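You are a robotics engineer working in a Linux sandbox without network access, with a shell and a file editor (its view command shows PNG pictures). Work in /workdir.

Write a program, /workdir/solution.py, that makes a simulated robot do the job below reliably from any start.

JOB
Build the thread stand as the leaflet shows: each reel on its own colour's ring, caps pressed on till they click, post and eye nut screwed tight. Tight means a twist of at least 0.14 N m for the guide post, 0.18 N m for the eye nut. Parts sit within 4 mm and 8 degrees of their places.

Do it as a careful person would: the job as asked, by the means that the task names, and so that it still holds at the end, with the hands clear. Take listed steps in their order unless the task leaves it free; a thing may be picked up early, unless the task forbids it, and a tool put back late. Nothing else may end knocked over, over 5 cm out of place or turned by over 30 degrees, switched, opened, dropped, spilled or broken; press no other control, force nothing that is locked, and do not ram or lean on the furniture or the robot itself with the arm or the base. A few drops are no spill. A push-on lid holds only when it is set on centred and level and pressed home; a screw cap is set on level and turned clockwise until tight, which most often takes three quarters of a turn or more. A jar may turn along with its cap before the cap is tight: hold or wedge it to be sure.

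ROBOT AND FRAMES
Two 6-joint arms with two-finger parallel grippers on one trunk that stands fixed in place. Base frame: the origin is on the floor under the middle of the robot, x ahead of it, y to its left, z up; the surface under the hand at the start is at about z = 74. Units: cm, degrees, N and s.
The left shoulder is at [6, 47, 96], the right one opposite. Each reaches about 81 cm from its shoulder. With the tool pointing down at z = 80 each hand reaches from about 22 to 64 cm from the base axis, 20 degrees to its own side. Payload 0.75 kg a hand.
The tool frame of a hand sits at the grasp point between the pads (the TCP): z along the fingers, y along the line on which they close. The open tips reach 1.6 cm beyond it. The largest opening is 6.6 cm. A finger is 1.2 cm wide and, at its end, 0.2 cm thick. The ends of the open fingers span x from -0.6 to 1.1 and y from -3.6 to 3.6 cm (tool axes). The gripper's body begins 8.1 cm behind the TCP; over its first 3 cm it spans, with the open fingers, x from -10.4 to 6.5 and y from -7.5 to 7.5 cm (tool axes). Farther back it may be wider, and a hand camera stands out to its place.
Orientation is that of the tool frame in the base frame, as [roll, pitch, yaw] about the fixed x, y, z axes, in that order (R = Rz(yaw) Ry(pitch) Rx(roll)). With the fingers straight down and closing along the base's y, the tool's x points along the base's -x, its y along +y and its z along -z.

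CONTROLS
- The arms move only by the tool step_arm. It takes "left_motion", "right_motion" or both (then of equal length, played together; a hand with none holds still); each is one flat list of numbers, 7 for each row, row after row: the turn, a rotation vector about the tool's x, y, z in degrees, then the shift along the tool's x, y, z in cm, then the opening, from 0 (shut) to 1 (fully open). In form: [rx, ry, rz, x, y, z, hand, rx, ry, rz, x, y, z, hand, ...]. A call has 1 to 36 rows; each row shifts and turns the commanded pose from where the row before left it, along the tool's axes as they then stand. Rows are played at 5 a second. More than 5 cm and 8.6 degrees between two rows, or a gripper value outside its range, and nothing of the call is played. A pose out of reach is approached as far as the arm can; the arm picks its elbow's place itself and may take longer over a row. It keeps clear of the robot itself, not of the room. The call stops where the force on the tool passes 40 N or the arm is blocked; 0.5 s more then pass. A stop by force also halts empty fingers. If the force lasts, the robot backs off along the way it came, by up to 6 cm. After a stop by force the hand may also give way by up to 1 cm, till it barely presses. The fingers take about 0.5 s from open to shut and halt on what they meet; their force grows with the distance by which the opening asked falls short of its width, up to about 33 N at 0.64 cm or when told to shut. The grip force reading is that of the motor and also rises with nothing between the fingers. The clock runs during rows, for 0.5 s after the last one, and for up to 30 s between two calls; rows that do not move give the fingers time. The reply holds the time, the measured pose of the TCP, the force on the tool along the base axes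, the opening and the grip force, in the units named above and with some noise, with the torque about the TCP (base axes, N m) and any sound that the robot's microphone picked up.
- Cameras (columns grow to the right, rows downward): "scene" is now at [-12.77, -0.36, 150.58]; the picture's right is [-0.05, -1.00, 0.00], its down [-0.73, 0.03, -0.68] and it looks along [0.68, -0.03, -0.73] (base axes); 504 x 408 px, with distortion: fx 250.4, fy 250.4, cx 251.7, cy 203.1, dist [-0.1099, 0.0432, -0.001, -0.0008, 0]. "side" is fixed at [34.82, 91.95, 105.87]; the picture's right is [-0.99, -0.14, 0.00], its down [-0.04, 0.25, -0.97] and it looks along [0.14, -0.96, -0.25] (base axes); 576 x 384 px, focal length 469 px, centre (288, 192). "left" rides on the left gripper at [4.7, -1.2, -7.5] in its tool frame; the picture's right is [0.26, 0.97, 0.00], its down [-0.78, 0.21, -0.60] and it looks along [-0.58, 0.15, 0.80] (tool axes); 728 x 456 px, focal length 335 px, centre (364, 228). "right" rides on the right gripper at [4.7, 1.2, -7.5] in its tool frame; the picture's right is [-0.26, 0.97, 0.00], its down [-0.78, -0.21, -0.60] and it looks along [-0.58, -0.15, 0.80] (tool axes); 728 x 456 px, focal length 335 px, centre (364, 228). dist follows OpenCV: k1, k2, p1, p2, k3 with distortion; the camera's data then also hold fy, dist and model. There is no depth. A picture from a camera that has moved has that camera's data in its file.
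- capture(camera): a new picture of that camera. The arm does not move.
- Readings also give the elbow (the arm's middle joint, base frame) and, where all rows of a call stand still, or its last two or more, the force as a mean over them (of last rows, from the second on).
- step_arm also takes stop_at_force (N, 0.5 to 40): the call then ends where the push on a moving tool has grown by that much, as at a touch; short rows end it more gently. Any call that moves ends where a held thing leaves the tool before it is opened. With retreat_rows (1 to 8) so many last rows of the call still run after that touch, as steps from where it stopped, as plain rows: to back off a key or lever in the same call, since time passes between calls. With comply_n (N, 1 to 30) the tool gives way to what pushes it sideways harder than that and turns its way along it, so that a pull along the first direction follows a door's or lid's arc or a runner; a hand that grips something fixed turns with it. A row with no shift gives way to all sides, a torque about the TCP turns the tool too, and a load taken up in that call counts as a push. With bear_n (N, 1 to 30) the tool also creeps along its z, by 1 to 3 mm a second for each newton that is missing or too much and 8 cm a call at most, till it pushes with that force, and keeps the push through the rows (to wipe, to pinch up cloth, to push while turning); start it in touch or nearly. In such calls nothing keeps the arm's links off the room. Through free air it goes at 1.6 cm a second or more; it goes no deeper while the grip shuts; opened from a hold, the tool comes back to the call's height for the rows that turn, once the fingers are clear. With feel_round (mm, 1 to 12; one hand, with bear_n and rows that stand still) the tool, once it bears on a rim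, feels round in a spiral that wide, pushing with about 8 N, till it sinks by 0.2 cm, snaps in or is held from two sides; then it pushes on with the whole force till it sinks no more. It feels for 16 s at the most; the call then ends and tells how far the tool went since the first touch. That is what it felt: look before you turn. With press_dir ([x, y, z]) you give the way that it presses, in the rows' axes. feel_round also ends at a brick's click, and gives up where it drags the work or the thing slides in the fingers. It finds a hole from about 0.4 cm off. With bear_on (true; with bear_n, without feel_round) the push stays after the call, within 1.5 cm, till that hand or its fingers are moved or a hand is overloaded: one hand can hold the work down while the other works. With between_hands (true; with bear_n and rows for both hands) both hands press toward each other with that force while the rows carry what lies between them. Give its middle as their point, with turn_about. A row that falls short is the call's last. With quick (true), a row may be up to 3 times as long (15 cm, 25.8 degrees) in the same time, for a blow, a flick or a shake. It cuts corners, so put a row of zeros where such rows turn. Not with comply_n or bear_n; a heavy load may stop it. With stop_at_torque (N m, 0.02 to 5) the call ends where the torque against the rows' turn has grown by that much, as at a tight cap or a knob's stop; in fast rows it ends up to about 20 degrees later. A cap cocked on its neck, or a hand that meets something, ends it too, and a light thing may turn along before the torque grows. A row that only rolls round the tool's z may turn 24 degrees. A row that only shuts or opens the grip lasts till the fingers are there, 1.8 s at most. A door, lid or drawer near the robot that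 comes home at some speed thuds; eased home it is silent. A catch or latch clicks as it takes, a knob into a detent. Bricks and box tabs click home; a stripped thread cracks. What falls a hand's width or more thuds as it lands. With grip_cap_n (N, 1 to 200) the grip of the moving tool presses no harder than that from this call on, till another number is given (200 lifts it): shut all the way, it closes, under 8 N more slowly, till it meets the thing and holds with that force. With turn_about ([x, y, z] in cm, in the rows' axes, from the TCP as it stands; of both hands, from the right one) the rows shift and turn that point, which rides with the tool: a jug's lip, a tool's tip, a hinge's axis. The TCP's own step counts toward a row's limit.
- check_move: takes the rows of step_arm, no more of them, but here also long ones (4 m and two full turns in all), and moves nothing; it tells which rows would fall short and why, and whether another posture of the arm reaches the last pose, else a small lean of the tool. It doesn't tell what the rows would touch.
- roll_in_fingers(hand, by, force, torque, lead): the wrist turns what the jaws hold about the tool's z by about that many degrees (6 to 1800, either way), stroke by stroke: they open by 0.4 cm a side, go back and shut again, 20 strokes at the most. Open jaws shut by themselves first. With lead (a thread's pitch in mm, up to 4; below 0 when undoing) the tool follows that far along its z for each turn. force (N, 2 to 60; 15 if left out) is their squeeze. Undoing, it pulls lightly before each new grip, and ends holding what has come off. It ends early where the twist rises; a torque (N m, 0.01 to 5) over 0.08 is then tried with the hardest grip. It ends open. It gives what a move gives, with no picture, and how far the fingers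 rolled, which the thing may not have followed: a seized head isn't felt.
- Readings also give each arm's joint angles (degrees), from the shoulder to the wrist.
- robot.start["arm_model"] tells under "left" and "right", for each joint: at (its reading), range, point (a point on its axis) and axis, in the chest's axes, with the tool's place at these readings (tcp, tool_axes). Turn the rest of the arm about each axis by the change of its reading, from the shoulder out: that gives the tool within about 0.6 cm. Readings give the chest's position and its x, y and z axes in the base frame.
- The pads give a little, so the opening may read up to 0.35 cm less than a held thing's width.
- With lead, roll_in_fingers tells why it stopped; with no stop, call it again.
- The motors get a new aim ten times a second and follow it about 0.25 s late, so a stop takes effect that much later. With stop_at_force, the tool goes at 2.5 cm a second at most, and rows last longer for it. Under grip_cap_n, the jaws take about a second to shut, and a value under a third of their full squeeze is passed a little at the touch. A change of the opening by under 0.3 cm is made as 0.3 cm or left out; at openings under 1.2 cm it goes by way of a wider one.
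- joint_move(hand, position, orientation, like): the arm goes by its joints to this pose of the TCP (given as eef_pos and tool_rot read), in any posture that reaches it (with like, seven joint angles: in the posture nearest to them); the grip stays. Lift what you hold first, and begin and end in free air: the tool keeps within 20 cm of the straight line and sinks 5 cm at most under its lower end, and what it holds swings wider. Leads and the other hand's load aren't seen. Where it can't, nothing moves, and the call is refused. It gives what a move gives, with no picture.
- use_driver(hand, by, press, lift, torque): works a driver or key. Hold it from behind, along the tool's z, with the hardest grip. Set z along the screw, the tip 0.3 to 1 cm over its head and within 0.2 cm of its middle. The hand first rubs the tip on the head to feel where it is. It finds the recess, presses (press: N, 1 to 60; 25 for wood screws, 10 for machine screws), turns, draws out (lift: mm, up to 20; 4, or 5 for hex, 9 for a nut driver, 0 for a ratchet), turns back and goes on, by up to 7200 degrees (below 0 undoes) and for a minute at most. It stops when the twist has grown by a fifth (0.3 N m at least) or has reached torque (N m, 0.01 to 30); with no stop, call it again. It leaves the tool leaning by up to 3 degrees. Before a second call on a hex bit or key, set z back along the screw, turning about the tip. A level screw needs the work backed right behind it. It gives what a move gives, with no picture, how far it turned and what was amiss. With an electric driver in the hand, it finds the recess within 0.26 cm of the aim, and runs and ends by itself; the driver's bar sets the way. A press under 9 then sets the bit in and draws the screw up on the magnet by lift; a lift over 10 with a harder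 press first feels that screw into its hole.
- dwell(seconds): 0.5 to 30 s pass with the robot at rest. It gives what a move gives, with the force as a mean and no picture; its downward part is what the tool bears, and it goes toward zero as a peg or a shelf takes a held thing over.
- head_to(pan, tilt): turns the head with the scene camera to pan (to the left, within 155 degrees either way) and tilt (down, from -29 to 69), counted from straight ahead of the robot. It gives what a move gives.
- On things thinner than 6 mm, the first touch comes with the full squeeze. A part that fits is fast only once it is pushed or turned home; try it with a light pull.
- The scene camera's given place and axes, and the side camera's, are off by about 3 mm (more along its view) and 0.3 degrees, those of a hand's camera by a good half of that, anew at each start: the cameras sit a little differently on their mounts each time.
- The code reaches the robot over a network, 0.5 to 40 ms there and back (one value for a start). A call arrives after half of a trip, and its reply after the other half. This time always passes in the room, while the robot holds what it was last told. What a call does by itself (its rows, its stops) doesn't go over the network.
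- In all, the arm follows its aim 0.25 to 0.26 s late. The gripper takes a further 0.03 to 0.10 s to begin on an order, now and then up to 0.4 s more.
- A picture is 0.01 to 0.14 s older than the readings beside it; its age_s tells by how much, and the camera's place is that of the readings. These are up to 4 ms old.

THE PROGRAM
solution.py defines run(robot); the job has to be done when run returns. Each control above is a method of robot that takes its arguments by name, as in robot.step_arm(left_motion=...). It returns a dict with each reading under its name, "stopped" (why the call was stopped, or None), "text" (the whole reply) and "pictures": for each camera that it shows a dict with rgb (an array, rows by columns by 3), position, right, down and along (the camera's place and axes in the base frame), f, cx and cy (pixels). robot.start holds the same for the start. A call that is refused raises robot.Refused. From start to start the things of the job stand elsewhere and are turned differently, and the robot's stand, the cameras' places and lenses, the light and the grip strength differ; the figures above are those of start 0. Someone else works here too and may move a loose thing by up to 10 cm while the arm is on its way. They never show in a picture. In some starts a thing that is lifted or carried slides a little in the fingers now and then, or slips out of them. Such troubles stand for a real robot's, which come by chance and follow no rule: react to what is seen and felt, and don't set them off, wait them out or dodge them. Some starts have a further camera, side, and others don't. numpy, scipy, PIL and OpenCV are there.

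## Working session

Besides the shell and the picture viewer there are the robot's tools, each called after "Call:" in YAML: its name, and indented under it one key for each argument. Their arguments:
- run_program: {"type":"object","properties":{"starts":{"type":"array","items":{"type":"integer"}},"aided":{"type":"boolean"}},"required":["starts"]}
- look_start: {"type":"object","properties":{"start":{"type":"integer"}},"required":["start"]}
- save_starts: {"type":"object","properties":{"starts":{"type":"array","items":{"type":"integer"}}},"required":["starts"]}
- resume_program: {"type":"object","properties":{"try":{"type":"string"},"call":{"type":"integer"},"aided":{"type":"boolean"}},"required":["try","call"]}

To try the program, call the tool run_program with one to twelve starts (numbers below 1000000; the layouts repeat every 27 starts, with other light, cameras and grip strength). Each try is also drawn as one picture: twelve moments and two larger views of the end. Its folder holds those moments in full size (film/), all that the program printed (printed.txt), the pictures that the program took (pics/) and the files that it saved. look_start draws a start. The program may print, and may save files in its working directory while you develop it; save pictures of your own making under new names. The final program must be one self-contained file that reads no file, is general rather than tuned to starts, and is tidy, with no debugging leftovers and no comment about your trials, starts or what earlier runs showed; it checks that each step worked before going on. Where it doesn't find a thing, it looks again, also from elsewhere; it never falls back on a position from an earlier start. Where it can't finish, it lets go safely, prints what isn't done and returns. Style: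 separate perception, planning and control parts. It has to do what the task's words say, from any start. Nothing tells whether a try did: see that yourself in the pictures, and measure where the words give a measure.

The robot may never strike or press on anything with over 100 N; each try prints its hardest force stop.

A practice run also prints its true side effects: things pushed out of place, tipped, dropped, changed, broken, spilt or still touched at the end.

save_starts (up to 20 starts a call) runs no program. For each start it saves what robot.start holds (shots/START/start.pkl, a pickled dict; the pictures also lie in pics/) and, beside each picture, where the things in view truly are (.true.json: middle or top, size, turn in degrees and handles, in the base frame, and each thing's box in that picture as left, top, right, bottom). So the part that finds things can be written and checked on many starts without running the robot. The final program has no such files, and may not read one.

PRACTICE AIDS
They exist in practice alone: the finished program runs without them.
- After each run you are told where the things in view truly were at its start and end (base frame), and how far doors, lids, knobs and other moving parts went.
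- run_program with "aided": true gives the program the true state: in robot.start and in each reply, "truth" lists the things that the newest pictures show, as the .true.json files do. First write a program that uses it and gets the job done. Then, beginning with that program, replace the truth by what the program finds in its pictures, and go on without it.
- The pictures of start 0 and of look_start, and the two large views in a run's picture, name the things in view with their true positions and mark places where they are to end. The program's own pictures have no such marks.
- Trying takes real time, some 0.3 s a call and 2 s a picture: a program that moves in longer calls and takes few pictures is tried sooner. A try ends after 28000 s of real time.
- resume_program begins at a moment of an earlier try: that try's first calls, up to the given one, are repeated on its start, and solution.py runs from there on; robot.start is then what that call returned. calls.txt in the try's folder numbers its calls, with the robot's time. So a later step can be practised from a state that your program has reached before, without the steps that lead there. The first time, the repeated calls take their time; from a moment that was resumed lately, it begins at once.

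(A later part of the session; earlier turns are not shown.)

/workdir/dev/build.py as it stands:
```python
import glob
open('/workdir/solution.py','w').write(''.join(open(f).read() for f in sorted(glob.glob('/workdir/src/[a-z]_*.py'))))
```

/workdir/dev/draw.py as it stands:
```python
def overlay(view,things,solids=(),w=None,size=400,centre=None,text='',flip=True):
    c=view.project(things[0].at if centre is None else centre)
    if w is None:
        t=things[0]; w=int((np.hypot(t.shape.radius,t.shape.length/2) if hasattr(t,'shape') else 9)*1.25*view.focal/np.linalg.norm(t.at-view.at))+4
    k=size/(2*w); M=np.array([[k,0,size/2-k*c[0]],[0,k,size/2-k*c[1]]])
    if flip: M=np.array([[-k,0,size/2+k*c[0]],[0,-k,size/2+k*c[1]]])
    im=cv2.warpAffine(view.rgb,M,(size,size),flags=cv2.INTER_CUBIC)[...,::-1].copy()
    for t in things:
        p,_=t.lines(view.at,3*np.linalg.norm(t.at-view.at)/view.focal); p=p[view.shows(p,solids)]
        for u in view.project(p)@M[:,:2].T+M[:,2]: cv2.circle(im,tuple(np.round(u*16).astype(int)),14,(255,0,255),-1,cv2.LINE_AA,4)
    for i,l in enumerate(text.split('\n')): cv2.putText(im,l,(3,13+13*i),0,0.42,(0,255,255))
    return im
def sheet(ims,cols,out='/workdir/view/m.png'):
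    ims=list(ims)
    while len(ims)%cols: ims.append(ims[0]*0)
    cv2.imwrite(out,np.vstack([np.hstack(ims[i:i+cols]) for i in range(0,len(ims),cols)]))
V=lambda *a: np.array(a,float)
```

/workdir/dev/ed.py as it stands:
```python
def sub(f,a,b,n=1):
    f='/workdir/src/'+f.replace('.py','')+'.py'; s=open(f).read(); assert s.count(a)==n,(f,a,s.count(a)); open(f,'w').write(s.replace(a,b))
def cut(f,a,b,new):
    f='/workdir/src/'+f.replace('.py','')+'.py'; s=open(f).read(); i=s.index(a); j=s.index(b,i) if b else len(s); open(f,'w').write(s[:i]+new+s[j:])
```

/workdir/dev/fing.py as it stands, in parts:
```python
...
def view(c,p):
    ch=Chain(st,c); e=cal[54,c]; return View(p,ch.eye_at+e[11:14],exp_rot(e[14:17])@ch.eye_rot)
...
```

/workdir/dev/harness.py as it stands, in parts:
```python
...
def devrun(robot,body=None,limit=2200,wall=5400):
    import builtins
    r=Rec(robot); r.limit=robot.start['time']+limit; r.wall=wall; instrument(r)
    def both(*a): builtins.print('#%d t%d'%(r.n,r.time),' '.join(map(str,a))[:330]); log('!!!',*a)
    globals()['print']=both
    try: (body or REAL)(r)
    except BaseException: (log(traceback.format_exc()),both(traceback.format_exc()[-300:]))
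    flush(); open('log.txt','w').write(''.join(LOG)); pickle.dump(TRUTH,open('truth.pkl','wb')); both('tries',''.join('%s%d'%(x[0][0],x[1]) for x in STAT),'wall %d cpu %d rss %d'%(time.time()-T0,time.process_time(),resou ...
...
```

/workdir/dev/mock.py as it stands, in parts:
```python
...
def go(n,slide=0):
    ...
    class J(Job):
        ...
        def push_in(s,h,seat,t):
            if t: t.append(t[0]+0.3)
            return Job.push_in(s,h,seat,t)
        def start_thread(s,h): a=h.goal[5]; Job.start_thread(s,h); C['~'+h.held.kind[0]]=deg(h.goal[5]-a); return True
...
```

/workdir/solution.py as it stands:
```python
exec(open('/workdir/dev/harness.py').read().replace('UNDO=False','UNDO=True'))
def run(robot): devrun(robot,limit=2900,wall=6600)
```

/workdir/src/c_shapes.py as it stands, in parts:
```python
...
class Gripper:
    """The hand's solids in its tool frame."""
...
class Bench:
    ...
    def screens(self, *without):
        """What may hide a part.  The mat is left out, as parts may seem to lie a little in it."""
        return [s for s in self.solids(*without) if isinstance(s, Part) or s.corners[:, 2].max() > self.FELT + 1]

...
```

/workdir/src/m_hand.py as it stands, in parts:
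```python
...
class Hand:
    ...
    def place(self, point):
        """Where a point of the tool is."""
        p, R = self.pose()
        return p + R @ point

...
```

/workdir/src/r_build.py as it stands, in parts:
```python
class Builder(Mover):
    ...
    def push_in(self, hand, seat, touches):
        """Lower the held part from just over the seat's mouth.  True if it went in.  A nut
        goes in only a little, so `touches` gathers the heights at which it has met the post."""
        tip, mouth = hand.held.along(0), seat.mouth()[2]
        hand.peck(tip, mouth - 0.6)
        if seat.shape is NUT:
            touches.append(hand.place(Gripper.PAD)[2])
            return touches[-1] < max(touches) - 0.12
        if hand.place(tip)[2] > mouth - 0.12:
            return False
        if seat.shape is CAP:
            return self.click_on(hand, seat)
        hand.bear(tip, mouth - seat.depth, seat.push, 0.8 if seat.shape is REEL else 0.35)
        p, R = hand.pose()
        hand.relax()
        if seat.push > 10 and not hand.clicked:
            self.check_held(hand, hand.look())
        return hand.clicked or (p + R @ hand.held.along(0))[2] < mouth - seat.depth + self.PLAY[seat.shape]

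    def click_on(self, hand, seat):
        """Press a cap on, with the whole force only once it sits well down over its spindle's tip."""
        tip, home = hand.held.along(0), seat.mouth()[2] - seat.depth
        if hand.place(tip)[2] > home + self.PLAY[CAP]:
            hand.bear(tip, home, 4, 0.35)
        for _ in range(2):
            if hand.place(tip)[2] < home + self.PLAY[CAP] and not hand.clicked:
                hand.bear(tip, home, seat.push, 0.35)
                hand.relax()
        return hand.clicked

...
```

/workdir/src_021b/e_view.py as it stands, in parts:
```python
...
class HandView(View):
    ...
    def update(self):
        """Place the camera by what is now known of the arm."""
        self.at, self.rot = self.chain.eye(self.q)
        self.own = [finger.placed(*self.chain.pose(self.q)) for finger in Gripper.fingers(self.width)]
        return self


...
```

```bash
cd /workdir && cat > /tmp/e2.py <<'EOF'
exec(open('/workdir/dev/ed.py').read())
sub('r_build','''        if seat.shape is NUT:
            touches.append(hand.place(Gripper.PAD)[2])
            return''','''        touches.append(hand.place(Gripper.PAD)[2])
        if seat.shape is NUT:
            return''')
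sub('r_build','''goes in only a little, so `touches` gathers the heights at which it has met the post."""''','''goes in only a little, which shows against the heights of earlier `touches`."""''')
sub('r_build','return self.click_on(hand, seat)','return self.click_on(hand, seat, self.PLAY[CAP] + 0.03 * (len(touches) - 1))')
sub('r_build','''    def click_on(self, hand, seat):
        """Press a cap on, with the whole force only once it sits well down over its spindle's tip."""''','''    def click_on(self, hand, seat, play):
        """Press a cap on, with the whole force only once it has slipped to within `play` of home."""''')
sub('r_build','home + self.PLAY[CAP]','home + play',2)
EOF
python /tmp/e2.py && python dev/lint.py; python dev/build.py; sed -n 1890p solution.py
sed -i "s/            return Job.push_in(s,h,seat,t)/            o=Job.push_in(s,h,seat,t); return o or seat.shape is CAP/" dev/mock.py
(OMP_NUM_THREADS=1 timeout 560 python dev/mock.py "[3,7,9,18,23,26,10,19]" 1 > /tmp/m1.txt 2>&1 &) ; OMP_NUM_THREADS=1 timeout 560 python dev/mock.py "[6,25,16,15,21,0,13,1]" 1; cat /tmp/m1.txt
```

```text
undefined set()
unused {'run'}
unknown attrs set()
lines 2516 long [1890]
        Fit(bench.mat, [view.update() for view in self.album], bench.screens(), [0.7, 0.7, 0.01, 0.001, 0.001, 0.02], (12, 8, 5, 3))
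6 t1006 cpu59 rss252 takes te2 si2 gr2 sp4 bl2 ca6 po1 ~p164 st10 di1 nu3 ~n155 []
25 t881 cpu40 rss270 takes si3 ca5 sp4 te1 gr1 bl1 po1 ~p164 st10 di1 nu2 ~n162 []
16 t841 cpu37 rss282 takes si2 sp4 bl1 gr1 te2 ca4 po1 ~p162 st10 di1 nu2 ~n147 []
15 t945 cpu56 rss282 takes te2 ca7 sp5 gr1 bl1 si1 po1 ~p162 st10 di1 nu2 ~n163 []
21 t897 cpu43 rss287 takes sp4 gr2 bl1 si1 te1 ca6 po1 ~p155 st10 di1 nu2 ~n155 []
0 t890 cpu38 rss294 takes te2 gr2 sp4 bl1 si2 ca4 po1 ~p161 st10 di1 nu2 ~n162 []
13 t984 cpu53 rss294 takes te2 ca5 sp5 gr1 bl3 si1 po1 ~p162 st10 di1 nu3 ~n163 []
1 t825 cpu32 rss294 takes sp4 gr1 te1 bl1 si1 ca4 po1 ~p155 st10 di1 nu2 ~n154 []
3 t858 cpu44 rss272 takes ca5 sp5 gr1 bl1 si1 te1 po1 ~p155 st10 di1 nu2 ~n195 []
7 t867 cpu41 rss278 takes si2 sp4 gr1 bl1 te1 ca5 po1 ~p161 st10 di1 nu2 ~n163 []
9 t889 cpu50 rss280 takes si2 sp4 te1 gr1 bl1 ca7 po1 ~p161 st10 di1 nu2 ~n162 []
18 t885 cpu48 rss280 takes sp4 gr1 bl1 si1 te1 ca6 po1 ~p164 st10 di1 nu3 ~n162 []
23 t884 cpu41 rss282 takes ca5 sp4 gr2 bl1 si1 te1 po1 ~p161 st10 di1 nu3 ~n155 []
26 t917 cpu40 rss288 takes te2 ca5 sp4 gr1 bl2 si1 po1 ~p162 st10 di1 nu2 ~n161 []
10 t946 cpu55 rss288 takes te2 gr2 sp4 bl2 si1 ca7 po1 ~p164 st10 di1 nu2 ~n162 []
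```

```bash
cd /workdir && cat /tmp/m1.txt | tail -1; cat > /tmp/e3.py <<'EOF'
exec(open('/workdir/dev/ed.py').read())
sub('p_job','''        Fit(bench.mat, [view.update() for view in self.album], bench.screens(), [0.7, 0.7, 0.01, 0.001, 0.001, 0.02], (12, 8, 5, 3))
''','''        views = [view.update() for view in self.album]
        Fit(bench.mat, views, bench.screens(), [0.7, 0.7, 0.01, 0.001, 0.001, 0.02], (12, 8, 5, 3))
''')
EOF
python /tmp/e3.py; python dev/lint.py; cat dev/a26.py; cat dev/past.py; ls runs | tail -12
```

```text
19 t935 cpu48 rss292 takes te3 ca5 sp4 gr1 bl2 si1 po1 ~p164 st10 di1 nu2 ~n103 []
undefined set()
unused {'run'}
unknown attrs set()
lines 2517 long []
# collect survey views with the parts as surveyed
exec(open('/workdir/dev/past.py').read())
def cases(kind):
    for run in sorted(glob.glob('/workdir/runs/02[01]_*')):
        run=os.path.basename(run)
        if not os.path.exists(f'/workdir/runs/{run}/surveyed.pkl'): continue
        n=pickle.loads(pickle.dumps(0)); L=open(f'/workdir/runs/{run}/log.txt').read().split('\n')
        w=undump(f'/workdir/runs/{run}/surveyed.pkl',None,Job); end=int([l for l in L if 'surveyed' in l][0].split()[0][1:])
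        st=[int(l.split()[0][1:]) for l in L if ' study ' in l and int(l.split()[0][1:])<=end]
        vs=views(run,w,st[0]-4,end,6.6); ps=[p for p in w.bench.loose if p.kind==kind]
        if run=='021_start321' and kind=='nut': ps=[Part(NUT,[50,-39,76.3],[-.74,-.68,0],'nut')]
        for p in ps:
            lo=0
            for hi in st:
                g=[v for n,v in vs if lo<n<=hi and isinstance(v,HandView)][-2:]; lo=hi
                g=[v for v in w.showing(g,p.at) if np.linalg.norm(v.at-p.at)<31]
                if g: yield run,hi,w,p,g
if __name__=='__main__' and len(sys.argv)>1:
    kind=sys.argv[1]; k,m=int(sys.argv[2]),int(sys.argv[3]); bad=0
    for i,(run,n,w,p,g) in enumerate(cases(kind)):
        if i%m!=k: continue
        B=w.bench; keep=B.loose; B.loose=[x for x in keep if np.linalg.norm(x.at-p.at)>1]
        sp=[(a,b) for v in g for a,b in Search(v,B,p.at[:2],(14,14),0.25).spots(kind,3) if np.linalg.norm((b-p.at)[:2])<3]
        if not sp: print(run,n,'no spot'); B.loose=keep; continue
        t=time.process_time(); sc,x=identify(kind,g,B,max(sp,key=lambda s:s[0])[1],1.8); B.loose=keep
        a=deg(angle_between(x.axis,p.axis)); a=min(a,180-a) if p.shape is REEL else a
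        print(run,n,len(g),'tilt %d'%deg(math.acos(p.axis[2])),'score %.2f err %.2f %d  %.1fs'%(sc,np.linalg.norm(x.at-p.at),a,time.process_time()-t),'' if sc>0.45 and a<15 else 'WRONG' if sc>0.45 else 'MISS',flush=True)
exec(open('/workdir/dev/harness.py').read())
def W(run,n): return undump(f'/workdir/runs/{run}/at_{n}.pkl',None,Job)
def views(run,w,lo,hi,width=2.4):
    C={h.side:h.chain for h in w.hands}; ns=[int(l.split()[0]) for l in open(f'/workdir/runs/{run}/calls.txt') if 'capture' in l]
    fs=sorted([f for f in glob.glob(f'/workdir/runs/{run}/pics/*.json') if '/000_' not in f and 'true' not in f],key=lambda f:int(os.path.basename(f).split('_')[0]))
    return [(n,loadview(f,C,width)) for n,f in zip(ns[-len(fs):],fs) if lo<=n<=hi]
def crop(v,c,w=2.0,size=390,text=''): return overlay(v,[],centre=c,w=int(w*335/np.linalg.norm(c-v.at)),size=size,text=text)
020_start287
020_start291
020_start295
021_start271
021_start280
021_start286
021_start291
021_start299
021_start303
021_start305
021_start319
021_start321
```

```bash
cd /workdir && (OMP_NUM_THREADS=1 timeout 280 python dev/a26.py nut 0 2 > /tmp/n1.txt 2>&1; OMP_NUM_THREADS=1 timeout 200 python dev/a26.py silver 0 2 >> /tmp/n1.txt 2>&1) & cd /workdir; OMP_NUM_THREADS=1 timeout 400 python dev/a26.py cap 0 4 > /tmp/n2.txt 2>&1; wait; cut -c1-90 /tmp/n1.txt | awk '{printf "%s %s %s | ", $7,$9,$12} END{print ""}'; echo; cut -c1-90 /tmp/n2.txt | awk '{printf "%s %s %s | ", $7,$9,$12} END{print ""}'; grep -h "MISS\|WRONG\|no spot\|Error" /tmp/n1.txt /tmp/n2.txt
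```

```text
0.59 0.01  | 0.59 0.23  | 0.67 0.01  | 0.70 0.01  | 0.75 0.08  | 0.72 0.04  | 0.62 0.01  | 0.56 0.12  | 0.56 0.09  | 0.69 0.01  | 0.60 0.01  | 0.60 0.06  | 0.73 0.11  | 0.61 0.01  | 0.70 0.10  | 0.68 0.00  | 0.53 0.22  | 0.62 0.18  | 0.59 0.33 WRONG | 0.74 0.01  | 0.82 0.01  | 0.83 0.01  | 0.78 0.00  | 0.81 0.08  | 0.73 0.00  | 0.80 0.00  | 0.78 0.00  | 0.79 0.12  | 0.81 0.01  | 0.60 0.09  | 0.64 0.08  | 0.85 0.00  | 0.77 0.08  | 0.68 0.13  | 0.75 0.17  | 0.85 0.00  | 0.64 0.07  | 0.77 0.01  | 

0.70 0.01  | 0.66 0.00  | 0.73 0.07  | 0.73 0.01  | 0.82 0.01  | 0.77 0.01  | 0.70 0.01  | 0.66 0.03  | 0.68 0.09  | 0.75 0.01  | 0.84 0.01  | 0.76 0.01  | 0.82 0.11  | 0.79 0.05  | 0.70 0.05  | 0.87 0.02  | 0.73 0.01  | 0.78 0.00  | 0.74 0.06  | 0.83 0.01  | 0.80 0.00  |    | 0.82 0.01  | 0.83 0.02  | 0.83 0.01  | 0.69 0.11  | 0.80 0.14  | 0.65 0.13  | 0.79 0.01  | 0.68 0.13  | 0.82 0.12  | 0.74 0.01  | 0.71 0.01  | 0.77 0.08  |    | 0.41 0.92 MISS | 0.73 0.05  | 0.76 0.02  | 0.67 0.05  | 0.76 0.06  | 
021_start321 196 1 tilt 90 score 0.59 err 0.33 37  0.4s WRONG
021_start299 60 no spot
021_start321 61 no spot
021_start321 196 1 tilt 38 score 0.41 err 0.92 2  0.1s MISS
```

```bash
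cd /workdir && cp -r src src_022 && cat > solution.py <<'EOF'
exec(open('/workdir/dev/harness.py').read())
def run(robot): devrun(robot,limit=2900,wall=7800)
EOF
cat dev/lib.py | head -20
```

```text
import glob, sys, pickle, time, os
for _f in sorted(glob.glob('/workdir/src/[a-z]_*.py')): exec(compile(open(_f).read(),_f,'exec'))
np.set_printoptions(precision=2,suppress=True,linewidth=200)
rad=np.radians; deg=np.degrees
exec(open('/workdir/dev/draw.py').read())
```

Call:
run_program:
  starts: [408,412,423,428,431,405,409,418,419]
  aided: true

```text
start 408: the program ran to its end; ended at 2902 s after 1635 calls; force stops 3, the hardest at 40 N; side effects: none; picture: runs/022_start408/film.png
truly, at the start (base frame, cm): thread stand base middle [48.2, 2.4, 77.2], turned -90.0 degrees; spindle middle [52.1, 31.4, 79.4], turned -90.0 degrees; teal silk reel middle [37.7, -21.4, 76.5], turned -3.0 degrees; spindle middle [52.1, 26.4, 79.4], turned -90.0 degrees; silver silk reel middle [35.8, 15.3, 76.5], turned -3.0 degrees; spindle middle [52.1, 21.4, 79.4], turned -90.0 degrees; blue silk reel middle [45.5, 30.7, 76.5], turned -3.0 degrees; spindle middle [52.1, 16.4, 79.4], turned -90.0 degrees; green silk reel middle [35.8, -30.2, 76.5], turned -3.0 degrees; tension disc middle [56.4, -19.2, 75.5], turned 83.0 degrees; reel cap middle [32.4, -4.8, 75.7], turned 11.0 degrees; reel cap middle [45.0, 43.0, 74.6], turned 62.0 degrees; reel cap middle [31.1, -20.3, 75.7], turned -22.0 degrees; reel cap middle [51.5, -24.6, 75.7], turned -139.0 degrees; guide post middle [52.2, -11.6, 82.7], turned -90.0 degrees; eye nut middle [44.9, -30.0, 76.4], turned 97.0 degrees
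truly, at the end (base frame, cm): thread stand base middle [35.6, -6.5, 77.2], turned -87.0 degrees; spindle middle [39.5, -2.1, 81.0], turned -101.0 degrees; teal silk reel middle [31.2, -2.6, 81.2], turned -154.0 degrees; spindle middle [31.6, -10.9, 81.0], turned -132.0 degrees; silver silk reel middle [31.6, -11.0, 81.2], turned 106.0 degrees; spindle middle [31.1, -2.5, 81.0], turned -131.0 degrees; blue silk reel middle [39.9, -10.4, 81.2], turned 86.0 degrees; spindle middle [40.0, -10.4, 81.0], turned -168.0 degrees; green silk reel middle [39.5, -2.1, 81.2], turned -34.0 degrees; tension disc middle [35.6, -6.5, 92.3], turned 105.0 degrees; reel cap middle [40.0, -10.4, 84.9], turned 15.0 degrees; reel cap middle [31.1, -2.5, 84.9], turned 62.0 degrees; reel cap middle [31.6, -10.9, 84.9], turned -7.0 degrees; reel cap middle [39.5, -2.1, 84.9], turned -124.0 degrees; guide post middle [35.6, -6.5, 85.9], turned -78.0 degrees; eye nut middle [35.6, -6.5, 94.3], turned -49.0 degrees
#487 t781 Setback: the right hand doesn't reach there.
#991 t1524 Setback: the right hand stopped: stopped in row 2 (right hand): the held thing left the tool; the commanded pose is now the measured one.
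#1000 t1540 Setback: the base wasn't where it had been.
#1046 t1591 Setback: the eye nut sticks before it is home.
#1069 t1640 Setback: the right hand stopped: stopped in row 2 (right hand): the arm was blocked (hand on something outside); the commanded pose is now the measured one.
#1206 t1946 Setback: the right hand stopped: stopped in row 5 (right hand): the force on the tool passed its limit at 40 N (the readings are from after the stop); the commanded pose is now the measured one.
#1302 t2157 Setback: the right hand stopped: stopped in row 2 (right hand): the arm was blocked (hand on something outside); the commanded pose is now the measured one.
#1320 t2195 Setback: the right hand stopped: stopped in row 6 (right hand): the force on the tool passed its limit at 40 N (the readings are from after the stop); the commanded pose is now the measured one.
#1340 t2238 Setback: the right hand stopped: stopped in row 2 (right hand): the force on the tool passed its limit at 40 N (the readings are from after the stop); the commanded pose is now the measured one.
#1461 t2507 Setback: the right hand stopped: stopped in row 2 (right hand): the arm was blocked (hand on something outside); the commanded pose is now the measured one.
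#1635 t2901 rkdir/src/m_hand.py", line 108, in follow
    self.play(aims, rest, **options)
    ~~~~~~~~~^^^^^^^^^^^^^^^^^^^^^^^
  File "/workdir/src/m_hand.py", line 89, in play
    reply = self.robot.step_arm(**{self.side + "_motion": motion}, **options)
  File "<string>", line 22, in f
SystemExit: time limit

#1635 t2901 tries s1s1s3s1r1r1r1r1c1c1c1c1p1d1n5 wall 4880 cpu 397 rss 333

start 412: the program ran to its end; ended at 1552 s after 1002 calls; force stops 0; side effects: none; picture: runs/022_start412/film.png
truly, at the start (base frame, cm): thread stand base middle [47.5, -2.5, 77.2], turned -90.0 degrees; spindle middle [51.5, 26.5, 79.4], turned -90.0 degrees; teal silk reel middle [36.3, -16.3, 76.5], turned -3.0 degrees; spindle middle [51.5, 21.5, 79.4], turned -90.0 degrees; silver silk reel middle [31.8, -9.8, 76.5], turned -143.0 degrees; spindle middle [51.5, 16.5, 79.4], turned -90.0 degrees; blue silk reel middle [42.9, 34.8, 75.8], turned 90.0 degrees; spindle middle [51.5, 11.5, 79.4], turned -90.0 degrees; green silk reel middle [39.4, -35.8, 76.5], turned -40.0 degrees; tension disc middle [54.6, -22.3, 75.5], turned 53.0 degrees; reel cap middle [44.8, 12.7, 75.7], turned -139.0 degrees; reel cap middle [35.6, 36.7, 74.6], turned 72.0 degrees; reel cap middle [60.0, -34.1, 75.3], turned -153.0 degrees; reel cap middle [46.5, -36.7, 75.7], turned 21.0 degrees; guide post middle [51.5, -16.5, 82.7], turned -90.0 degrees; eye nut middle [41.7, -29.9, 76.4], turned -52.0 degrees
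truly, at the end (base frame, cm): thread stand base middle [36.1, -4.1, 77.2], turned -93.0 degrees; spindle middle [40.6, -0.2, 81.0], turned -118.0 degrees; teal silk reel middle [32.2, 0.4, 81.2], turned -154.0 degrees; spindle middle [40.0, -8.5, 81.0], turned -140.0 degrees; silver silk reel middle [31.7, -8.2, 81.2], turned 126.0 degrees; spindle middle [32.2, 0.3, 81.0], turned -111.0 degrees; blue silk reel middle [40.1, -8.4, 81.2], turned 89.0 degrees; spindle middle [31.7, -8.1, 81.0], turned -102.0 degrees; green silk reel middle [40.6, -0.2, 81.2], turned -81.0 degrees; tension disc middle [36.1, -4.1, 92.3], turned 78.0 degrees; reel cap middle [40.0, -8.5, 84.9], turned -132.0 degrees; reel cap middle [32.2, 0.3, 84.9], turned 18.0 degrees; reel cap middle [31.7, -8.1, 84.9], turned 28.0 degrees; reel cap middle [40.6, -0.2, 84.9], turned 59.0 degrees; guide post middle [36.1, -4.1, 85.9], turned -75.0 degrees; eye nut middle [36.1, -4.1, 94.3], turned -62.0 degrees
#1002 t1552 The thread stand is built.
#1002 t1552 tries s1s1s1s2r1r1r1r1c1c1c1c1p1d2n2 wall 2942 cpu 85 rss 325

start 423: the program ran to its end; ended at 1454 s after 909 calls; force stops 0; side effects: none; picture: runs/022_start423/film.png
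truly, at the start (base frame, cm): thread stand base middle [52.5, -2.5, 77.2], turned -90.0 degrees; spindle middle [56.5, 26.5, 79.4], turned -90.0 degrees; teal silk reel middle [36.7, -17.9, 76.5], turned -2.0 degrees; spindle middle [56.5, 21.5, 79.4], turned -90.0 degrees; silver silk reel middle [61.9, 28.5, 76.5], turned -3.0 degrees; spindle middle [56.5, 16.5, 79.4], turned -90.0 degrees; blue silk reel middle [37.8, 38.7, 75.4], turned -70.0 degrees; spindle middle [56.5, 11.5, 79.4], turned -90.0 degrees; green silk reel middle [43.0, -23.9, 76.5], turned -3.0 degrees; tension disc middle [56.5, -23.5, 75.5], turned -90.0 degrees; reel cap middle [50.3, 10.7, 75.7], turned -173.0 degrees; reel cap middle [42.0, 26.4, 75.7], turned -40.0 degrees; reel cap middle [41.0, -35.1, 75.7], turned 16.0 degrees; reel cap middle [56.2, -41.2, 74.6], turned 85.0 degrees; guide post middle [56.5, -16.5, 82.7], turned -90.0 degrees; eye nut middle [53.7, -35.8, 76.4], turned -5.0 degrees
truly, at the end (base frame, cm): thread stand base middle [41.0, -5.4, 77.2], turned -89.0 degrees; spindle middle [45.2, -1.2, 81.0], turned -133.0 degrees; teal silk reel middle [36.8, -1.4, 81.2], turned -160.0 degrees; spindle middle [36.8, -1.3, 81.0], turned -115.0 degrees; silver silk reel middle [37.0, -9.7, 81.2], turned 136.0 degrees; spindle middle [36.9, -9.7, 81.0], turned -104.0 degrees; blue silk reel middle [45.3, -9.7, 81.2], turned -151.0 degrees; spindle middle [45.3, -9.6, 81.0], turned -135.0 degrees; green silk reel middle [45.1, -1.3, 81.2], turned -88.0 degrees; tension disc middle [41.0, -5.4, 92.3], turned -62.0 degrees; reel cap middle [36.8, -1.3, 84.9], turned -93.0 degrees; reel cap middle [36.9, -9.7, 84.9], turned -110.0 degrees; reel cap middle [45.2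, -1.2, 84.9], turned 82.0 degrees; reel cap middle [45.3, -9.6, 84.9], turned 117.0 degrees; guide post middle [41.0, -5.4, 85.9], turned -70.0 degrees; eye nut middle [41.0, -5.4, 94.3], turned -63.0 degrees
#909 t1454 The thread stand is built.
#909 t1454 tries s1s1s1s1r1r1r1r1c2c1c1c1p1d1n2 wall 2718 cpu 87 rss 360

start 428: the program ran to its end; ended at 1396 s after 880 calls; force stops 0; side effects: none; picture: runs/022_start428/film.png
truly, at the start (base frame, cm): thread stand base middle [47.5, 2.5, 77.2], turned -90.0 degrees; spindle middle [51.5, 31.5, 79.4], turned -90.0 degrees; teal silk reel middle [31.8, -30.5, 76.5], turned -69.0 degrees; spindle middle [51.5, 26.5, 79.4], turned -90.0 degrees; silver silk reel middle [58.1, 34.5, 76.5], turned -26.0 degrees; spindle middle [51.5, 21.5, 79.4], turned -90.0 degrees; blue silk reel middle [45.7, 34.4, 76.5], turned 0.0 degrees; spindle middle [51.5, 16.5, 79.4], turned -90.0 degrees; green silk reel middle [41.9, -17.5, 76.5], turned 0.0 degrees; tension disc middle [58.1, -21.9, 75.5], turned -172.0 degrees; reel cap middle [45.5, -9.1, 75.7], turned -75.0 degrees; reel cap middle [45.3, 41.9, 74.6], turned 49.0 degrees; reel cap middle [58.8, -31.2, 75.7], turned 174.0 degrees; reel cap middle [44.7, -28.0, 75.7], turned 119.0 degrees; guide post middle [51.5, -11.5, 82.7], turned -90.0 degrees; eye nut middle [46.8, -38.9, 75.3], turned 89.0 degrees
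truly, at the end (base frame, cm): thread stand base middle [37.0, -4.2, 77.2], turned -88.0 degrees; spindle middle [41.0, 0.2, 81.0], turned -95.0 degrees; teal silk reel middle [32.6, 0.0, 81.2], turned 158.0 degrees; spindle middle [33.0, -8.5, 81.0], turned -134.0 degrees; silver silk reel middle [32.9, -8.6, 81.2], turned 151.0 degrees; spindle middle [32.7, -0.1, 81.0], turned -127.0 degrees; blue silk reel middle [41.2, -8.1, 81.2], turned 89.0 degrees; spindle middle [41.3, -8.2, 81.0], turned -135.0 degrees; green silk reel middle [40.9, 0.1, 81.2], turned 160.0 degrees; tension disc middle [37.0, -4.2, 92.3], turned -168.0 degrees; reel cap middle [41.3, -8.2, 84.9], turned -116.0 degrees; reel cap middle [33.0, -8.5, 84.9], turned -40.0 degrees; reel cap middle [41.0, 0.2, 84.9], turned -147.0 degrees; reel cap middle [32.7, -0.1, 84.9], turned 163.0 degrees; guide post middle [37.0, -4.2, 85.9], turned 50.0 degrees; eye nut middle [37.0, -4.2, 94.3], turned -121.0 degrees
#430 t712 Setback: the cap wasn't where it had been.
#880 t1396 The thread stand is built.
#880 t1396 tries s1s1s1s1r1r1r1r1c1c1c1c1p1d1n2 wall 3012 cpu 91 rss 343

start 431: the program ran to its end; ended at 1663 s after 1067 calls; force stops 0; side effects: none; picture: runs/022_start431/film.png
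truly, at the start (base frame, cm): thread stand base middle [47.5, 2.5, 77.2], turned -90.0 degrees; spindle middle [51.5, 31.5, 79.4], turned -90.0 degrees; teal silk reel middle [32.4, 1.1, 76.5], turned 1.0 degrees; spindle middle [51.5, 26.5, 79.4], turned -90.0 degrees; silver silk reel middle [44.6, 17.8, 76.5], turned 1.0 degrees; spindle middle [51.5, 21.5, 79.4], turned -90.0 degrees; blue silk reel middle [39.3, 33.3, 76.5], turned 0.0 degrees; spindle middle [51.5, 16.5, 79.4], turned -90.0 degrees; green silk reel middle [37.7, -17.7, 76.5], turned 0.0 degrees; tension disc middle [54.5, -18.9, 75.5], turned -23.0 degrees; reel cap middle [28.5, 32.8, 75.1], turned 161.0 degrees; reel cap middle [44.1, 42.3, 74.6], turned -122.0 degrees; reel cap middle [45.6, -9.9, 75.7], turned 41.0 degrees; reel cap middle [48.0, -24.2, 75.7], turned 73.0 degrees; guide post middle [51.5, -11.5, 82.7], turned -90.0 degrees; eye nut middle [50.3, -36.3, 75.2], turned -108.0 degrees
truly, at the end (base frame, cm): thread stand base middle [36.1, -3.9, 77.2], turned -94.0 degrees; spindle middle [39.9, -8.4, 81.0], turned -113.0 degrees; teal silk reel middle [32.2, 0.6, 81.2], turned 9.0 degrees; spindle middle [40.6, -0.1, 81.0], turned -105.0 degrees; silver silk reel middle [31.5, -7.7, 81.2], turned 150.0 degrees; spindle middle [31.6, -7.8, 81.0], turned -109.0 degrees; blue silk reel middle [39.9, -8.4, 81.2], turned 79.0 degrees; spindle middle [32.2, 0.6, 81.0], turned -110.0 degrees; green silk reel middle [40.6, -0.1, 81.2], turned 180.0 degrees; tension disc middle [36.1, -3.9, 92.3], turned 2.0 degrees; reel cap middle [32.2, 0.6, 84.9], turned -44.0 degrees; reel cap middle [31.6, -7.8, 84.9], turned 125.0 degrees; reel cap middle [39.9, -8.4, 84.9], turned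 -57.0 degrees; reel cap middle [40.6, -0.1, 84.9], turned -20.0 degrees; guide post middle [36.1, -3.9, 85.9], turned 73.0 degrees; eye nut middle [36.1, -3.9, 94.3], turned 92.0 degrees
#790 t1252 Setback: the right hand stopped: stopped in row 6 (right hand): the held thing left the tool; the commanded pose is now the measured one.
#1067 t1662 The thread stand is built.
#1067 t1662 tries s2s1s1s1r1r1r1r1c2c1c1c1p1d1n2 wall 3088 cpu 105 rss 347

start 405: the program ran to its end; ended at 1371 s after 893 calls; force stops 0; side effects: none; picture: runs/022_start405/film.png
truly, at the start (base frame, cm): thread stand base middle [47.5, 2.5, 77.2], turned -90.0 degrees; spindle middle [51.5, 31.5, 79.4], turned -90.0 degrees; teal silk reel middle [40.9, -11.1, 76.5], turned -2.0 degrees; spindle middle [51.5, 26.5, 79.4], turned -90.0 degrees; silver silk reel middle [55.5, 31.4, 76.5], turned -2.0 degrees; spindle middle [51.5, 21.5, 79.4], turned -90.0 degrees; blue silk reel middle [38.4, 36.9, 76.5], turned 69.0 degrees; spindle middle [51.5, 16.5, 79.4], turned -90.0 degrees; green silk reel middle [31.0, -12.7, 76.5], turned -3.0 degrees; tension disc middle [55.4, -21.7, 75.5], turned -169.0 degrees; reel cap middle [46.6, 24.1, 75.7], turned 33.0 degrees; reel cap middle [38.1, 41.8, 74.6], turned -128.0 degrees; reel cap middle [57.9, -26.7, 75.7], turned 164.0 degrees; reel cap middle [46.2, -25.9, 75.7], turned 78.0 degrees; guide post middle [51.5, -11.5, 82.7], turned -90.0 degrees; eye nut middle [51.9, -31.7, 76.4], turned -133.0 degrees
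truly, at the end (base frame, cm): thread stand base middle [37.1, -4.2, 77.2], turned -88.0 degrees; spindle middle [41.1, 0.1, 81.0], turned -105.0 degrees; teal silk reel middle [32.7, -0.2, 81.2], turned 114.0 degrees; spindle middle [41.5, -8.2, 81.0], turned -135.0 degrees; silver silk reel middle [33.2, -8.6, 81.2], turned 157.0 degrees; spindle middle [32.8, -0.1, 81.0], turned -106.0 degrees; blue silk reel middle [41.5, -8.2, 81.2], turned 81.0 degrees; spindle middle [33.1, -8.5, 81.0], turned -133.0 degrees; green silk reel middle [41.1, 0.0, 81.2], turned -101.0 degrees; tension disc middle [37.1, -4.3, 92.3], turned -149.0 degrees; reel cap middle [33.1, -8.5, 84.9], turned -43.0 degrees; reel cap middle [32.8, -0.1, 84.9], turned -125.0 degrees; reel cap middle [41.5, -8.2, 84.9], turned -167.0 degrees; reel cap middle [41.1, 0.1, 84.9], turned 92.0 degrees; guide post middle [37.1, -4.2, 85.9], turned 50.0 degrees; eye nut middle [37.1, -4.2, 94.3], turned 108.0 degrees
#510 t800 Setback: the cap wasn't where it had been.
#893 t1370 The thread stand is built.
#893 t1370 tries s1s1s1s1r1r1r1r1c1c1c1c1p1d1n2 wall 3276 cpu 84 rss 336

start 409: the program ran to its end; ended at 1538 s after 1016 calls; force stops 0; side effects: none; picture: runs/022_start409/film.png
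truly, at the start (base frame, cm): thread stand base middle [49.2, -4.0, 77.2], turned 5.0 degrees; spindle middle [51.5, 21.5, 79.4], turned -90.0 degrees; teal silk reel middle [41.2, -17.9, 76.5], turned 4.0 degrees; spindle middle [51.5, 16.5, 79.4], turned -90.0 degrees; silver silk reel middle [31.0, 16.9, 76.5], turned 4.0 degrees; spindle middle [51.5, 11.5, 79.4], turned -90.0 degrees; blue silk reel middle [42.6, 30.7, 75.4], turned -151.0 degrees; spindle middle [51.5, 6.5, 79.4], turned -90.0 degrees; green silk reel middle [41.2, -37.2, 76.5], turned 4.0 degrees; tension disc middle [57.3, -32.2, 75.5], turned -68.0 degrees; reel cap middle [33.0, 5.5, 75.7], turned -89.0 degrees; reel cap middle [32.3, 22.0, 75.7], turned 61.0 degrees; reel cap middle [28.6, -20.6, 75.1], turned 79.0 degrees; reel cap middle [47.2, -37.0, 75.7], turned -113.0 degrees; guide post middle [51.5, -21.5, 82.7], turned -90.0 degrees; eye nut middle [51.7, -40.6, 76.4], turned 155.0 degrees
truly, at the end (base frame, cm): thread stand base middle [37.5, -4.6, 77.2], turned -2.0 degrees; spindle middle [41.6, -8.9, 81.0], turned -80.0 degrees; teal silk reel middle [33.2, -8.6, 81.2], turned -20.0 degrees; spindle middle [41.8, -0.5, 81.0], turned -94.0 degrees; silver silk reel middle [41.7, -8.8, 81.2], turned -95.0 degrees; spindle middle [33.1, -8.6, 81.0], turned -107.0 degrees; blue silk reel middle [41.7, -0.6, 81.2], turned -80.0 degrees; spindle middle [33.4, -0.2, 81.0], turned -106.0 degrees; green silk reel middle [33.4, -0.3, 81.2], turned -151.0 degrees; tension disc middle [37.5, -4.6, 92.3], turned -85.0 degrees; reel cap middle [41.8, -0.5, 84.9], turned -71.0 degrees; reel cap middle [33.4, -0.2, 84.9], turned 79.0 degrees; reel cap middle [33.1, -8.6, 84.9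], turned 117.0 degrees; reel cap middle [41.6, -8.9, 84.9], turned -57.0 degrees; guide post middle [37.5, -4.6, 85.9], turned -70.0 degrees; eye nut middle [37.5, -4.6, 94.3], turned -43.0 degrees
#526 t808 Setback: the cap wasn't where it had been.
#797 t1207 Setback: the nut lies otherwise than planned for.
#1016 t1538 The thread stand is built.
#1016 t1538 tries s4s1s1s1r1r1r1r1c1c1c1c2p1d1n2 wall 2936 cpu 81 rss 328

start 418: the program ran to its end; ended at 2903 s after 1618 calls; force stops 0; side effects: none; picture: runs/022_start418/film.png
truly, at the start (base frame, cm): thread stand base middle [47.5, -2.5, 77.2], turned -90.0 degrees; spindle middle [51.5, 26.5, 79.4], turned -90.0 degrees; teal silk reel middle [31.2, 4.8, 76.5], turned -180.0 degrees; spindle middle [51.5, 21.5, 79.4], turned -90.0 degrees; silver silk reel middle [30.1, 24.5, 76.5], turned 168.0 degrees; spindle middle [51.5, 16.5, 79.4], turned -90.0 degrees; blue silk reel middle [45.8, 35.0, 75.7], turned 74.0 degrees; spindle middle [51.5, 11.5, 79.4], turned -90.0 degrees; green silk reel middle [39.8, -15.7, 76.5], turned -1.0 degrees; tension disc middle [57.4, -16.7, 75.5], turned -115.0 degrees; reel cap middle [30.4, 32.0, 75.7], turned 143.0 degrees; reel cap middle [52.1, 33.6, 75.1], turned 95.0 degrees; reel cap middle [31.0, -8.4, 75.7], turned 127.0 degrees; reel cap middle [46.7, -31.9, 75.7], turned 42.0 degrees; guide post middle [51.5, -16.5, 82.7], turned -90.0 degrees; eye nut middle [53.4, -35.2, 76.4], turned -16.0 degrees
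truly, at the end (base frame, cm): thread stand base middle [37.0, -3.5, 77.2], turned -95.0 degrees; spindle middle [41.6, 0.4, 81.0], turned -109.0 degrees; teal silk reel middle [33.1, 1.1, 81.2], turned 157.0 degrees; spindle middle [40.8, -8.0, 81.0], turned -140.0 degrees; silver silk reel middle [32.3, -7.2, 81.2], turned 147.0 degrees; spindle middle [33.1, 1.1, 81.0], turned -112.0 degrees; blue silk reel middle [40.8, -8.0, 81.2], turned 74.0 degrees; spindle middle [32.4, -7.3, 81.0], turned -110.0 degrees; green silk reel middle [41.6, 0.5, 81.2], turned -86.0 degrees; tension disc middle [37.0, -3.5, 92.3], turned -80.0 degrees; reel cap middle [41.6, 0.4, 84.9], turned -91.0 degrees; reel cap middle [32.4, -7.3, 84.9], turned -80.0 degrees; reel cap middle [33.1, 1.1, 84.9], turned 52.0 degrees; reel cap middle [40.8, -8.0, 84.9], turned 73.0 degrees; guide post middle [37.0, -3.5, 85.9], turned -74.0 degrees; eye nut middle [37.0, -3.5, 94.3], turned -18.0 degrees
#79 t198 Setback: the cap lies otherwise than planned for.
#1069 t1602 Setback: the eye nut sticks before it is home.
#1456 t2538 Setback: no nut is to be found.
#1618 t2903 rkdir/src/m_hand.py", line 108, in follow
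    self.play(aims, rest, **options)
    ~~~~~~~~~^^^^^^^^^^^^^^^^^^^^^^^
  File "/workdir/src/m_hand.py", line 89, in play
    reply = self.robot.step_arm(**{self.side + "_motion": motion}, **options)
  File "<string>", line 22, in f
SystemExit: time limit

#1618 t2903 tries s2s1s1s1r1r1r1r1c1c1c1c1p1d1n2 wall 4687 cpu 368 rss 344

start 419: the program ran to its end; ended at 1501 s after 933 calls; force stops 0; side effects: none; picture: runs/022_start419/film.png
truly, at the start (base frame, cm): thread stand base middle [47.5, 2.5, 77.2], turned -90.0 degrees; spindle middle [51.5, 31.5, 79.4], turned -90.0 degrees; teal silk reel middle [34.8, -10.1, 76.5], turned -2.0 degrees; spindle middle [51.5, 26.5, 79.4], turned -90.0 degrees; silver silk reel middle [42.1, -9.1, 76.5], turned -2.0 degrees; spindle middle [51.5, 21.5, 79.4], turned -90.0 degrees; blue silk reel middle [50.1, 36.3, 76.5], turned 55.0 degrees; spindle middle [51.5, 16.5, 79.4], turned -90.0 degrees; green silk reel middle [30.2, -11.9, 76.5], turned -162.0 degrees; tension disc middle [57.9, -10.8, 75.5], turned 49.0 degrees; reel cap middle [41.8, 24.0, 75.7], turned -124.0 degrees; reel cap middle [40.6, 42.2, 74.6], turned -17.0 degrees; reel cap middle [36.7, -29.6, 75.7], turned -19.0 degrees; reel cap middle [44.1, -33.2, 75.2], turned 68.0 degrees; guide post middle [51.5, -11.5, 82.7], turned -90.0 degrees; eye nut middle [45.9, -26.9, 76.4], turned -75.0 degrees
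truly, at the end (base frame, cm): thread stand base middle [36.2, -3.9, 77.2], turned -90.0 degrees; spindle middle [32.0, -8.2, 81.0], turned -149.0 degrees; teal silk reel middle [31.9, 0.2, 81.2], turned -139.0 degrees; spindle middle [40.5, -8.1, 81.0], turned -134.0 degrees; silver silk reel middle [32.0, -8.2, 81.2], turned 139.0 degrees; spindle middle [40.4, 0.3, 81.0], turned -110.0 degrees; blue silk reel middle [40.4, -8.0, 81.2], turned 91.0 degrees; spindle middle [32.0, 0.2, 81.0], turned -123.0 degrees; green silk reel middle [40.4, 0.2, 81.2], turned 172.0 degrees; tension disc middle [36.3, -4.0, 92.3], turned 152.0 degrees; reel cap middle [32.0, 0.2, 84.9], turned -157.0 degrees; reel cap middle [40.4, 0.3, 84.9], turned 85.0 degrees; reel cap middle [40.5, -8.1, 84.9], turned 9.0 degrees; reel cap middle [32.0, -8.2, 84.9], turned -141.0 degrees; guide post middle [36.2, -3.9, 85.9], turned 50.0 degrees; eye nut middle [36.2, -3.9, 94.3], turned -53.0 degrees
#716 t1151 Setback: the nut lies otherwise than planned for.
#721 t1161 Setback: the nut wasn't where it had been.
#933 t1501 The thread stand is built.
#933 t1501 tries s1s1s1s1r1r1r1r1c1c1c1c1p1d1n2 wall 2709 cpu 100 rss 338
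```

```bash
cd /workdir; awk '/enter guide post/{f=1} f' runs/022_start418/log.txt | cut -c1-260 | head -90
```

```text
#667 t1035 enter guide post lean 0
    #678 t1052 hover r 0.23 t 0.02 z 0.56 | peck r 0.08 t 0.01 z -0.31 | bear r -0.20 t 0.07 z -0.55 Fz 5 | end r -0.22 t 0.06 z -0.56 True sunk 0.00
      thread True j6 -1 -> 161 pull -0.01
    seen guide post 0.71/123 [0.06 -0.00 0.46] 0.1
#690 t1069 screw guide post lift 0.46
    seen guide post 0.75/146 [0.02 0.03 0.49] 0.6
 *0.08    #706 t1097 stroke [37.80 -2.62 90.36] idle 0.08 0.12 0.06 0.15 -> True j6 -13 w 2.48
    TIGHTEN idle 0.08 0.10/80 *0.10/80 0.07/77 0.12/74 *0.12/74 0.09/72 0.10/69 0.10/67 0.13/64 *0.11/64 peak 0.03 grip 24
    #732 t1128 stroke [37.49 -2.60 90.41] idle 0.08 0.12 0.10 0.15 0.08 0.12 0.09 0.09 -> False j6 150 w 2.48
    #747 t1153 stroke [37.66 -2.57 90.22] idle 0.09 0.11 0.07 0.08 0.09 0.08 0.14 0.12 -> False j6 150 w 2.45
    #760 t1175 stroke [37.59 -2.59 90.26] idle 0.09 0.09 0.10 0.11 0.10 0.13 0.12 0.09 -> False j6 150 w 2.48
    #775 t1200 stroke [37.60 -2.70 90.20] idle 0.10 0.11 0.06 0.12 0.07 0.26 -> True j6 74 w 2.52
    TIGHTEN idle 0.10 0.21/35 *0.24/35 0.28/32 *0.26/32 0.25/30 0.29/26 *0.26/26 0.33/24 *0.33/24 0.35/21 *0.32/21 0.40/21 *0.38/21 peak 0.28 grip 24
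    seen guide post 0.67/138 [0.06 0.10 0.10] 0.4
#805 t1230 take disc right [57.74 -16.25 75.51] [0.00 0.00 1.00] lean 11 pitch 12 hold [0.41 0.00 1.39]
    held [0.44 0.02 1.31] 12 w 3.54
#815 t1244 enter tension disc lean 12
    #824 t1257 hover r 0.01 t -0.06 z 0.24 | peck r -0.01 t 0.01 z -0.45 | bear r -0.01 t 0.01 z -1.73 Fz 7 | end r -0.01 t 0.01 z -1.72 True sunk 0.00
    seen tension disc 0.77/151 [0.01 -0.00 -0.08] 0.2
#837 t1270 take nut right [53.74 -34.90 76.38] [0.27 0.96 0.02] lean 34 pitch 54 hold [0.03 0.00 0.51]
    held [0.01 -0.00 0.66] 53 w 2.45
#848 t1288 set_down [48.38 -26.69 76.65] [0.00 0.00 1.00] lean 53
    left [('nut', [48.2, -26.9, 76.6], 0)]
#856 t1302 take nut right [48.25 -26.86 76.62] [-0.00 0.00 1.00] lean 0 pitch 0 hold [0.35 0.00 0.30]
    held [0.26 0.04 0.18] 0 w 2.41
#865 t1317 enter eye nut lean 0
    #871 t1326 hover r 0.32 t 0.57 z 0.59 | peck r 0.35 t 0.56 z 0.04 | end r 0.35 t 0.56 z 0.04 False sunk 0.00
    #884 t1343 hover r 0.02 t -0.07 z 0.26 | peck r 0.04 t 0.05 z -0.14 | end r 0.04 t 0.05 z -0.14 True sunk 0.18
      thread True j6 18 -> 159 pull 0.00
    seen eye nut 0.79/182 [-0.07 -0.05 0.55] 0.9
#891 t1354 screw eye nut lift 0.55
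    seen eye nut 0.74/187 [-0.11 -0.03 0.58] 0.7
 *0.06    #903 t1376 stroke [37.54 -2.68 93.55] idle 0.08 0.14 0.08 0.08 0.10 0.11 0.10 0.08 -> False j6 150 w 2.41
    #917 t1400 stroke [37.55 -2.63 93.94] idle 0.09 0.12 0.10 0.09 0.15 0.14 0.11 0.09 -> False j6 150 w 2.41
    #929 t1420 stroke [37.68 -2.61 93.76] idle 0.10 0.07 0.11 0.09 0.08 0.06 0.12 0.09 -> False j6 150 w 2.41
    #945 t1447 stroke [37.65 -2.49 93.71] idle 0.10 0.10 0.09 0.13 0.13 0.06 0.12 0.11 -> False j6 150 w 2.45
    #958 t1469 stroke [37.65 -2.52 93.41] idle 0.10 0.11 0.08 0.07 0.10 0.10 0.10 0.07 -> False j6 150 w 2.45
    #972 t1492 stroke [37.72 -2.49 93.60] idle 0.10 0.10 0.12 0.10 0.13 0.13 0.14 0.10 -> False j6 150 w 2.41
    #987 t1517 stroke [37.59 -2.61 93.37] idle 0.10 0.13 0.14 0.11 0.09 0.13 0.31 -> True j6 118 w 2.41
    TIGHTEN idle 0.10 0.30/60 *0.22/60 0.32/60 *0.24/60 0.26/61 *0.23/61 0.26/61 *0.23/60 0.20/60 0.25/60 *0.20/60 0.15/60 0.24/60 0.27/60 *0.23/60 0.39/60 *0.31/60 0.34/59 *0.29/59 0.34/59 *0.29/59 peak 0.21 grip 24
    seen eye nut 0.78/183 [-0.08 0.02 -0.08] 0.4
#1029 t1557 screw eye nut lift 0.00
    seen eye nut 0.71/193 [-0.12 -0.03 0.06] 0.6
 *0.09    TIGHTEN idle 0.09 0.29/59 *0.25/59 0.37/58 *0.31/58 0.39/58 *0.33/58 0.44/58 *0.35/57 0.39/57 *0.34/57 0.33/57 0.20/57 0.25/57 0.22/56 0.26/57 0.26/56 0.29/56 peak 0.26 grip 24
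    seen eye nut 0.31/169 [0.06 -0.06 -0.45] 2.4
    seen eye nut 0.26/263 [-0.16 0.11 0.15] 1.3
!!! Setback: the eye nut sticks before it is home.
#1069 t1602 recover [('left', 4.05, None), ('right', 3.94, None)]
#1076 t1611 study [37.59 -2.60 79.30] 2 + [] - [] missing ['nut']
#1083 t1630 study [66.22 -57.67 76.10] 2 + [] - [] missing ['nut']
   #1086 step_arm None ['the right wrist leant on something, up to 8 N']
   #1087 step_arm None ['the right wrist leant on something, up to 12 N']
   #1088 step_arm None ['the right wrist leant on something, up to 18 N']
#1089 t1640 study [65.85 -60.97 76.10] 2 + [] - [] missing ['nut']
   #1090 step_arm None ['the right wrist leant on something, up to 19 N']
#1096 t1655 study [54.03 -5.00 76.10] 2 + [] - [] missing ['nut']
#1100 t1662 study [37.62 -2.60 79.25] 2 + [] - [] missing ['nut']
#1104 t1670 study [62.59 -34.14 76.10] 2 + [] - [] missing ['nut']
#1106 t1677 study [82.02 -55.58 76.10] 1 + [] - [] missing ['nut']
#1114 t1698 study [64.11 52.52 76.10] 2 + [] - [] missing ['nut']
#1119 t1709 study [41.50 0.00 76.10] 2 + [] - [] missing ['nut']
#1123 t1721 study [29.00 0.00 76.10] 2 + [] - [] missing ['nut']
#1127 t1736 study [29.00 -15.00 76.10] 2 + [] - [] missing ['nut']
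#1132 t1752 study [41.50 -15.00 76.10] 2 + [] - [] missing ['nut']
#1138 t1767 study [54.00 0.00 76.10] 2 + [] - [] missing ['nut']
#1143 t1773 study [54.03 -5.00 76.10] 2 + [] - [] missing ['nut']
#1151 t1794 study [54.00 15.00 76.10] 2 + [] - [] missing ['nut']
#1155 t1801 study [41.50 15.00 76.10] 2 + [] - [] missing ['nut']
#1159 t1807 study [29.00 15.00 76.10] 2 + [] - [] missing ['nut']
#1165 t1828 study [54.00 -15.00 76.10] 2 + [] - [] missing ['nut']
#1169 t1839 study [66.50 -15.00 76.10] 2 + [] - [] missing ['nut']
#1174 t1848 study [29.00 -30.00 76.10] 2 + [] - [] missing ['nut']
#1178 t1854 study [29.00 -45.00 76.10] 2 + [] - [] missing ['nut']
#1183 t1866 study [66.22 -57.67 76.10] 2 + [] - [] missing ['nut']
   #1186 step_arm None ['the right wrist leant on something, up to 11 N']
   #1187 step_arm None ['the right wrist leant on something, up to 20 N']
   #1188 step_arm None ['the right wrist leant on something, up to 20 N']
#1189 t1876 study [65.85 -60.97 76.10] 2 + [] - [] missing ['nut']
   #1190 step_arm None ['the right wrist leant on something, up to 20 N']
#1196 t1886 study [82.02 -55.58 76.10] 2 + [] - [] missing ['nut']
#1201 t1895 study [62.59 -34.14 76.10] 2 + [] - [] missing ['nut']
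#1207 t1910 study [37.62 -2.60 79.25] 2 + [] - [] missing ['nut']
#1212 t1925 study [29.00 30.00 76.10] 2 + [] - [] missing ['nut']
#1216 t1933 study [29.00 45.00 76.10] 2 + [] - [] missing ['nut']
#1222 t1950 study [54.00 30.00 76.10] 2 + [] - [] missing ['nut']
#1226 t1958 study [41.50 30.00 76.10] 2 + [] - [] missing ['nut']
#1230 t1970 study [64.11 52.52 76.10] 2 + [] - [] missing ['nut']
#1236 t1985 study [41.50 -30.00 76.10] 2 + [] - [] missing ['nut']
#1242 t1997 study [54.00 -30.00 76.10] 2 + [] - [] missing ['nut']
#1246 t2009 study [66.50 -30.00 76.10] 2 + [] - [] missing ['nut']
```

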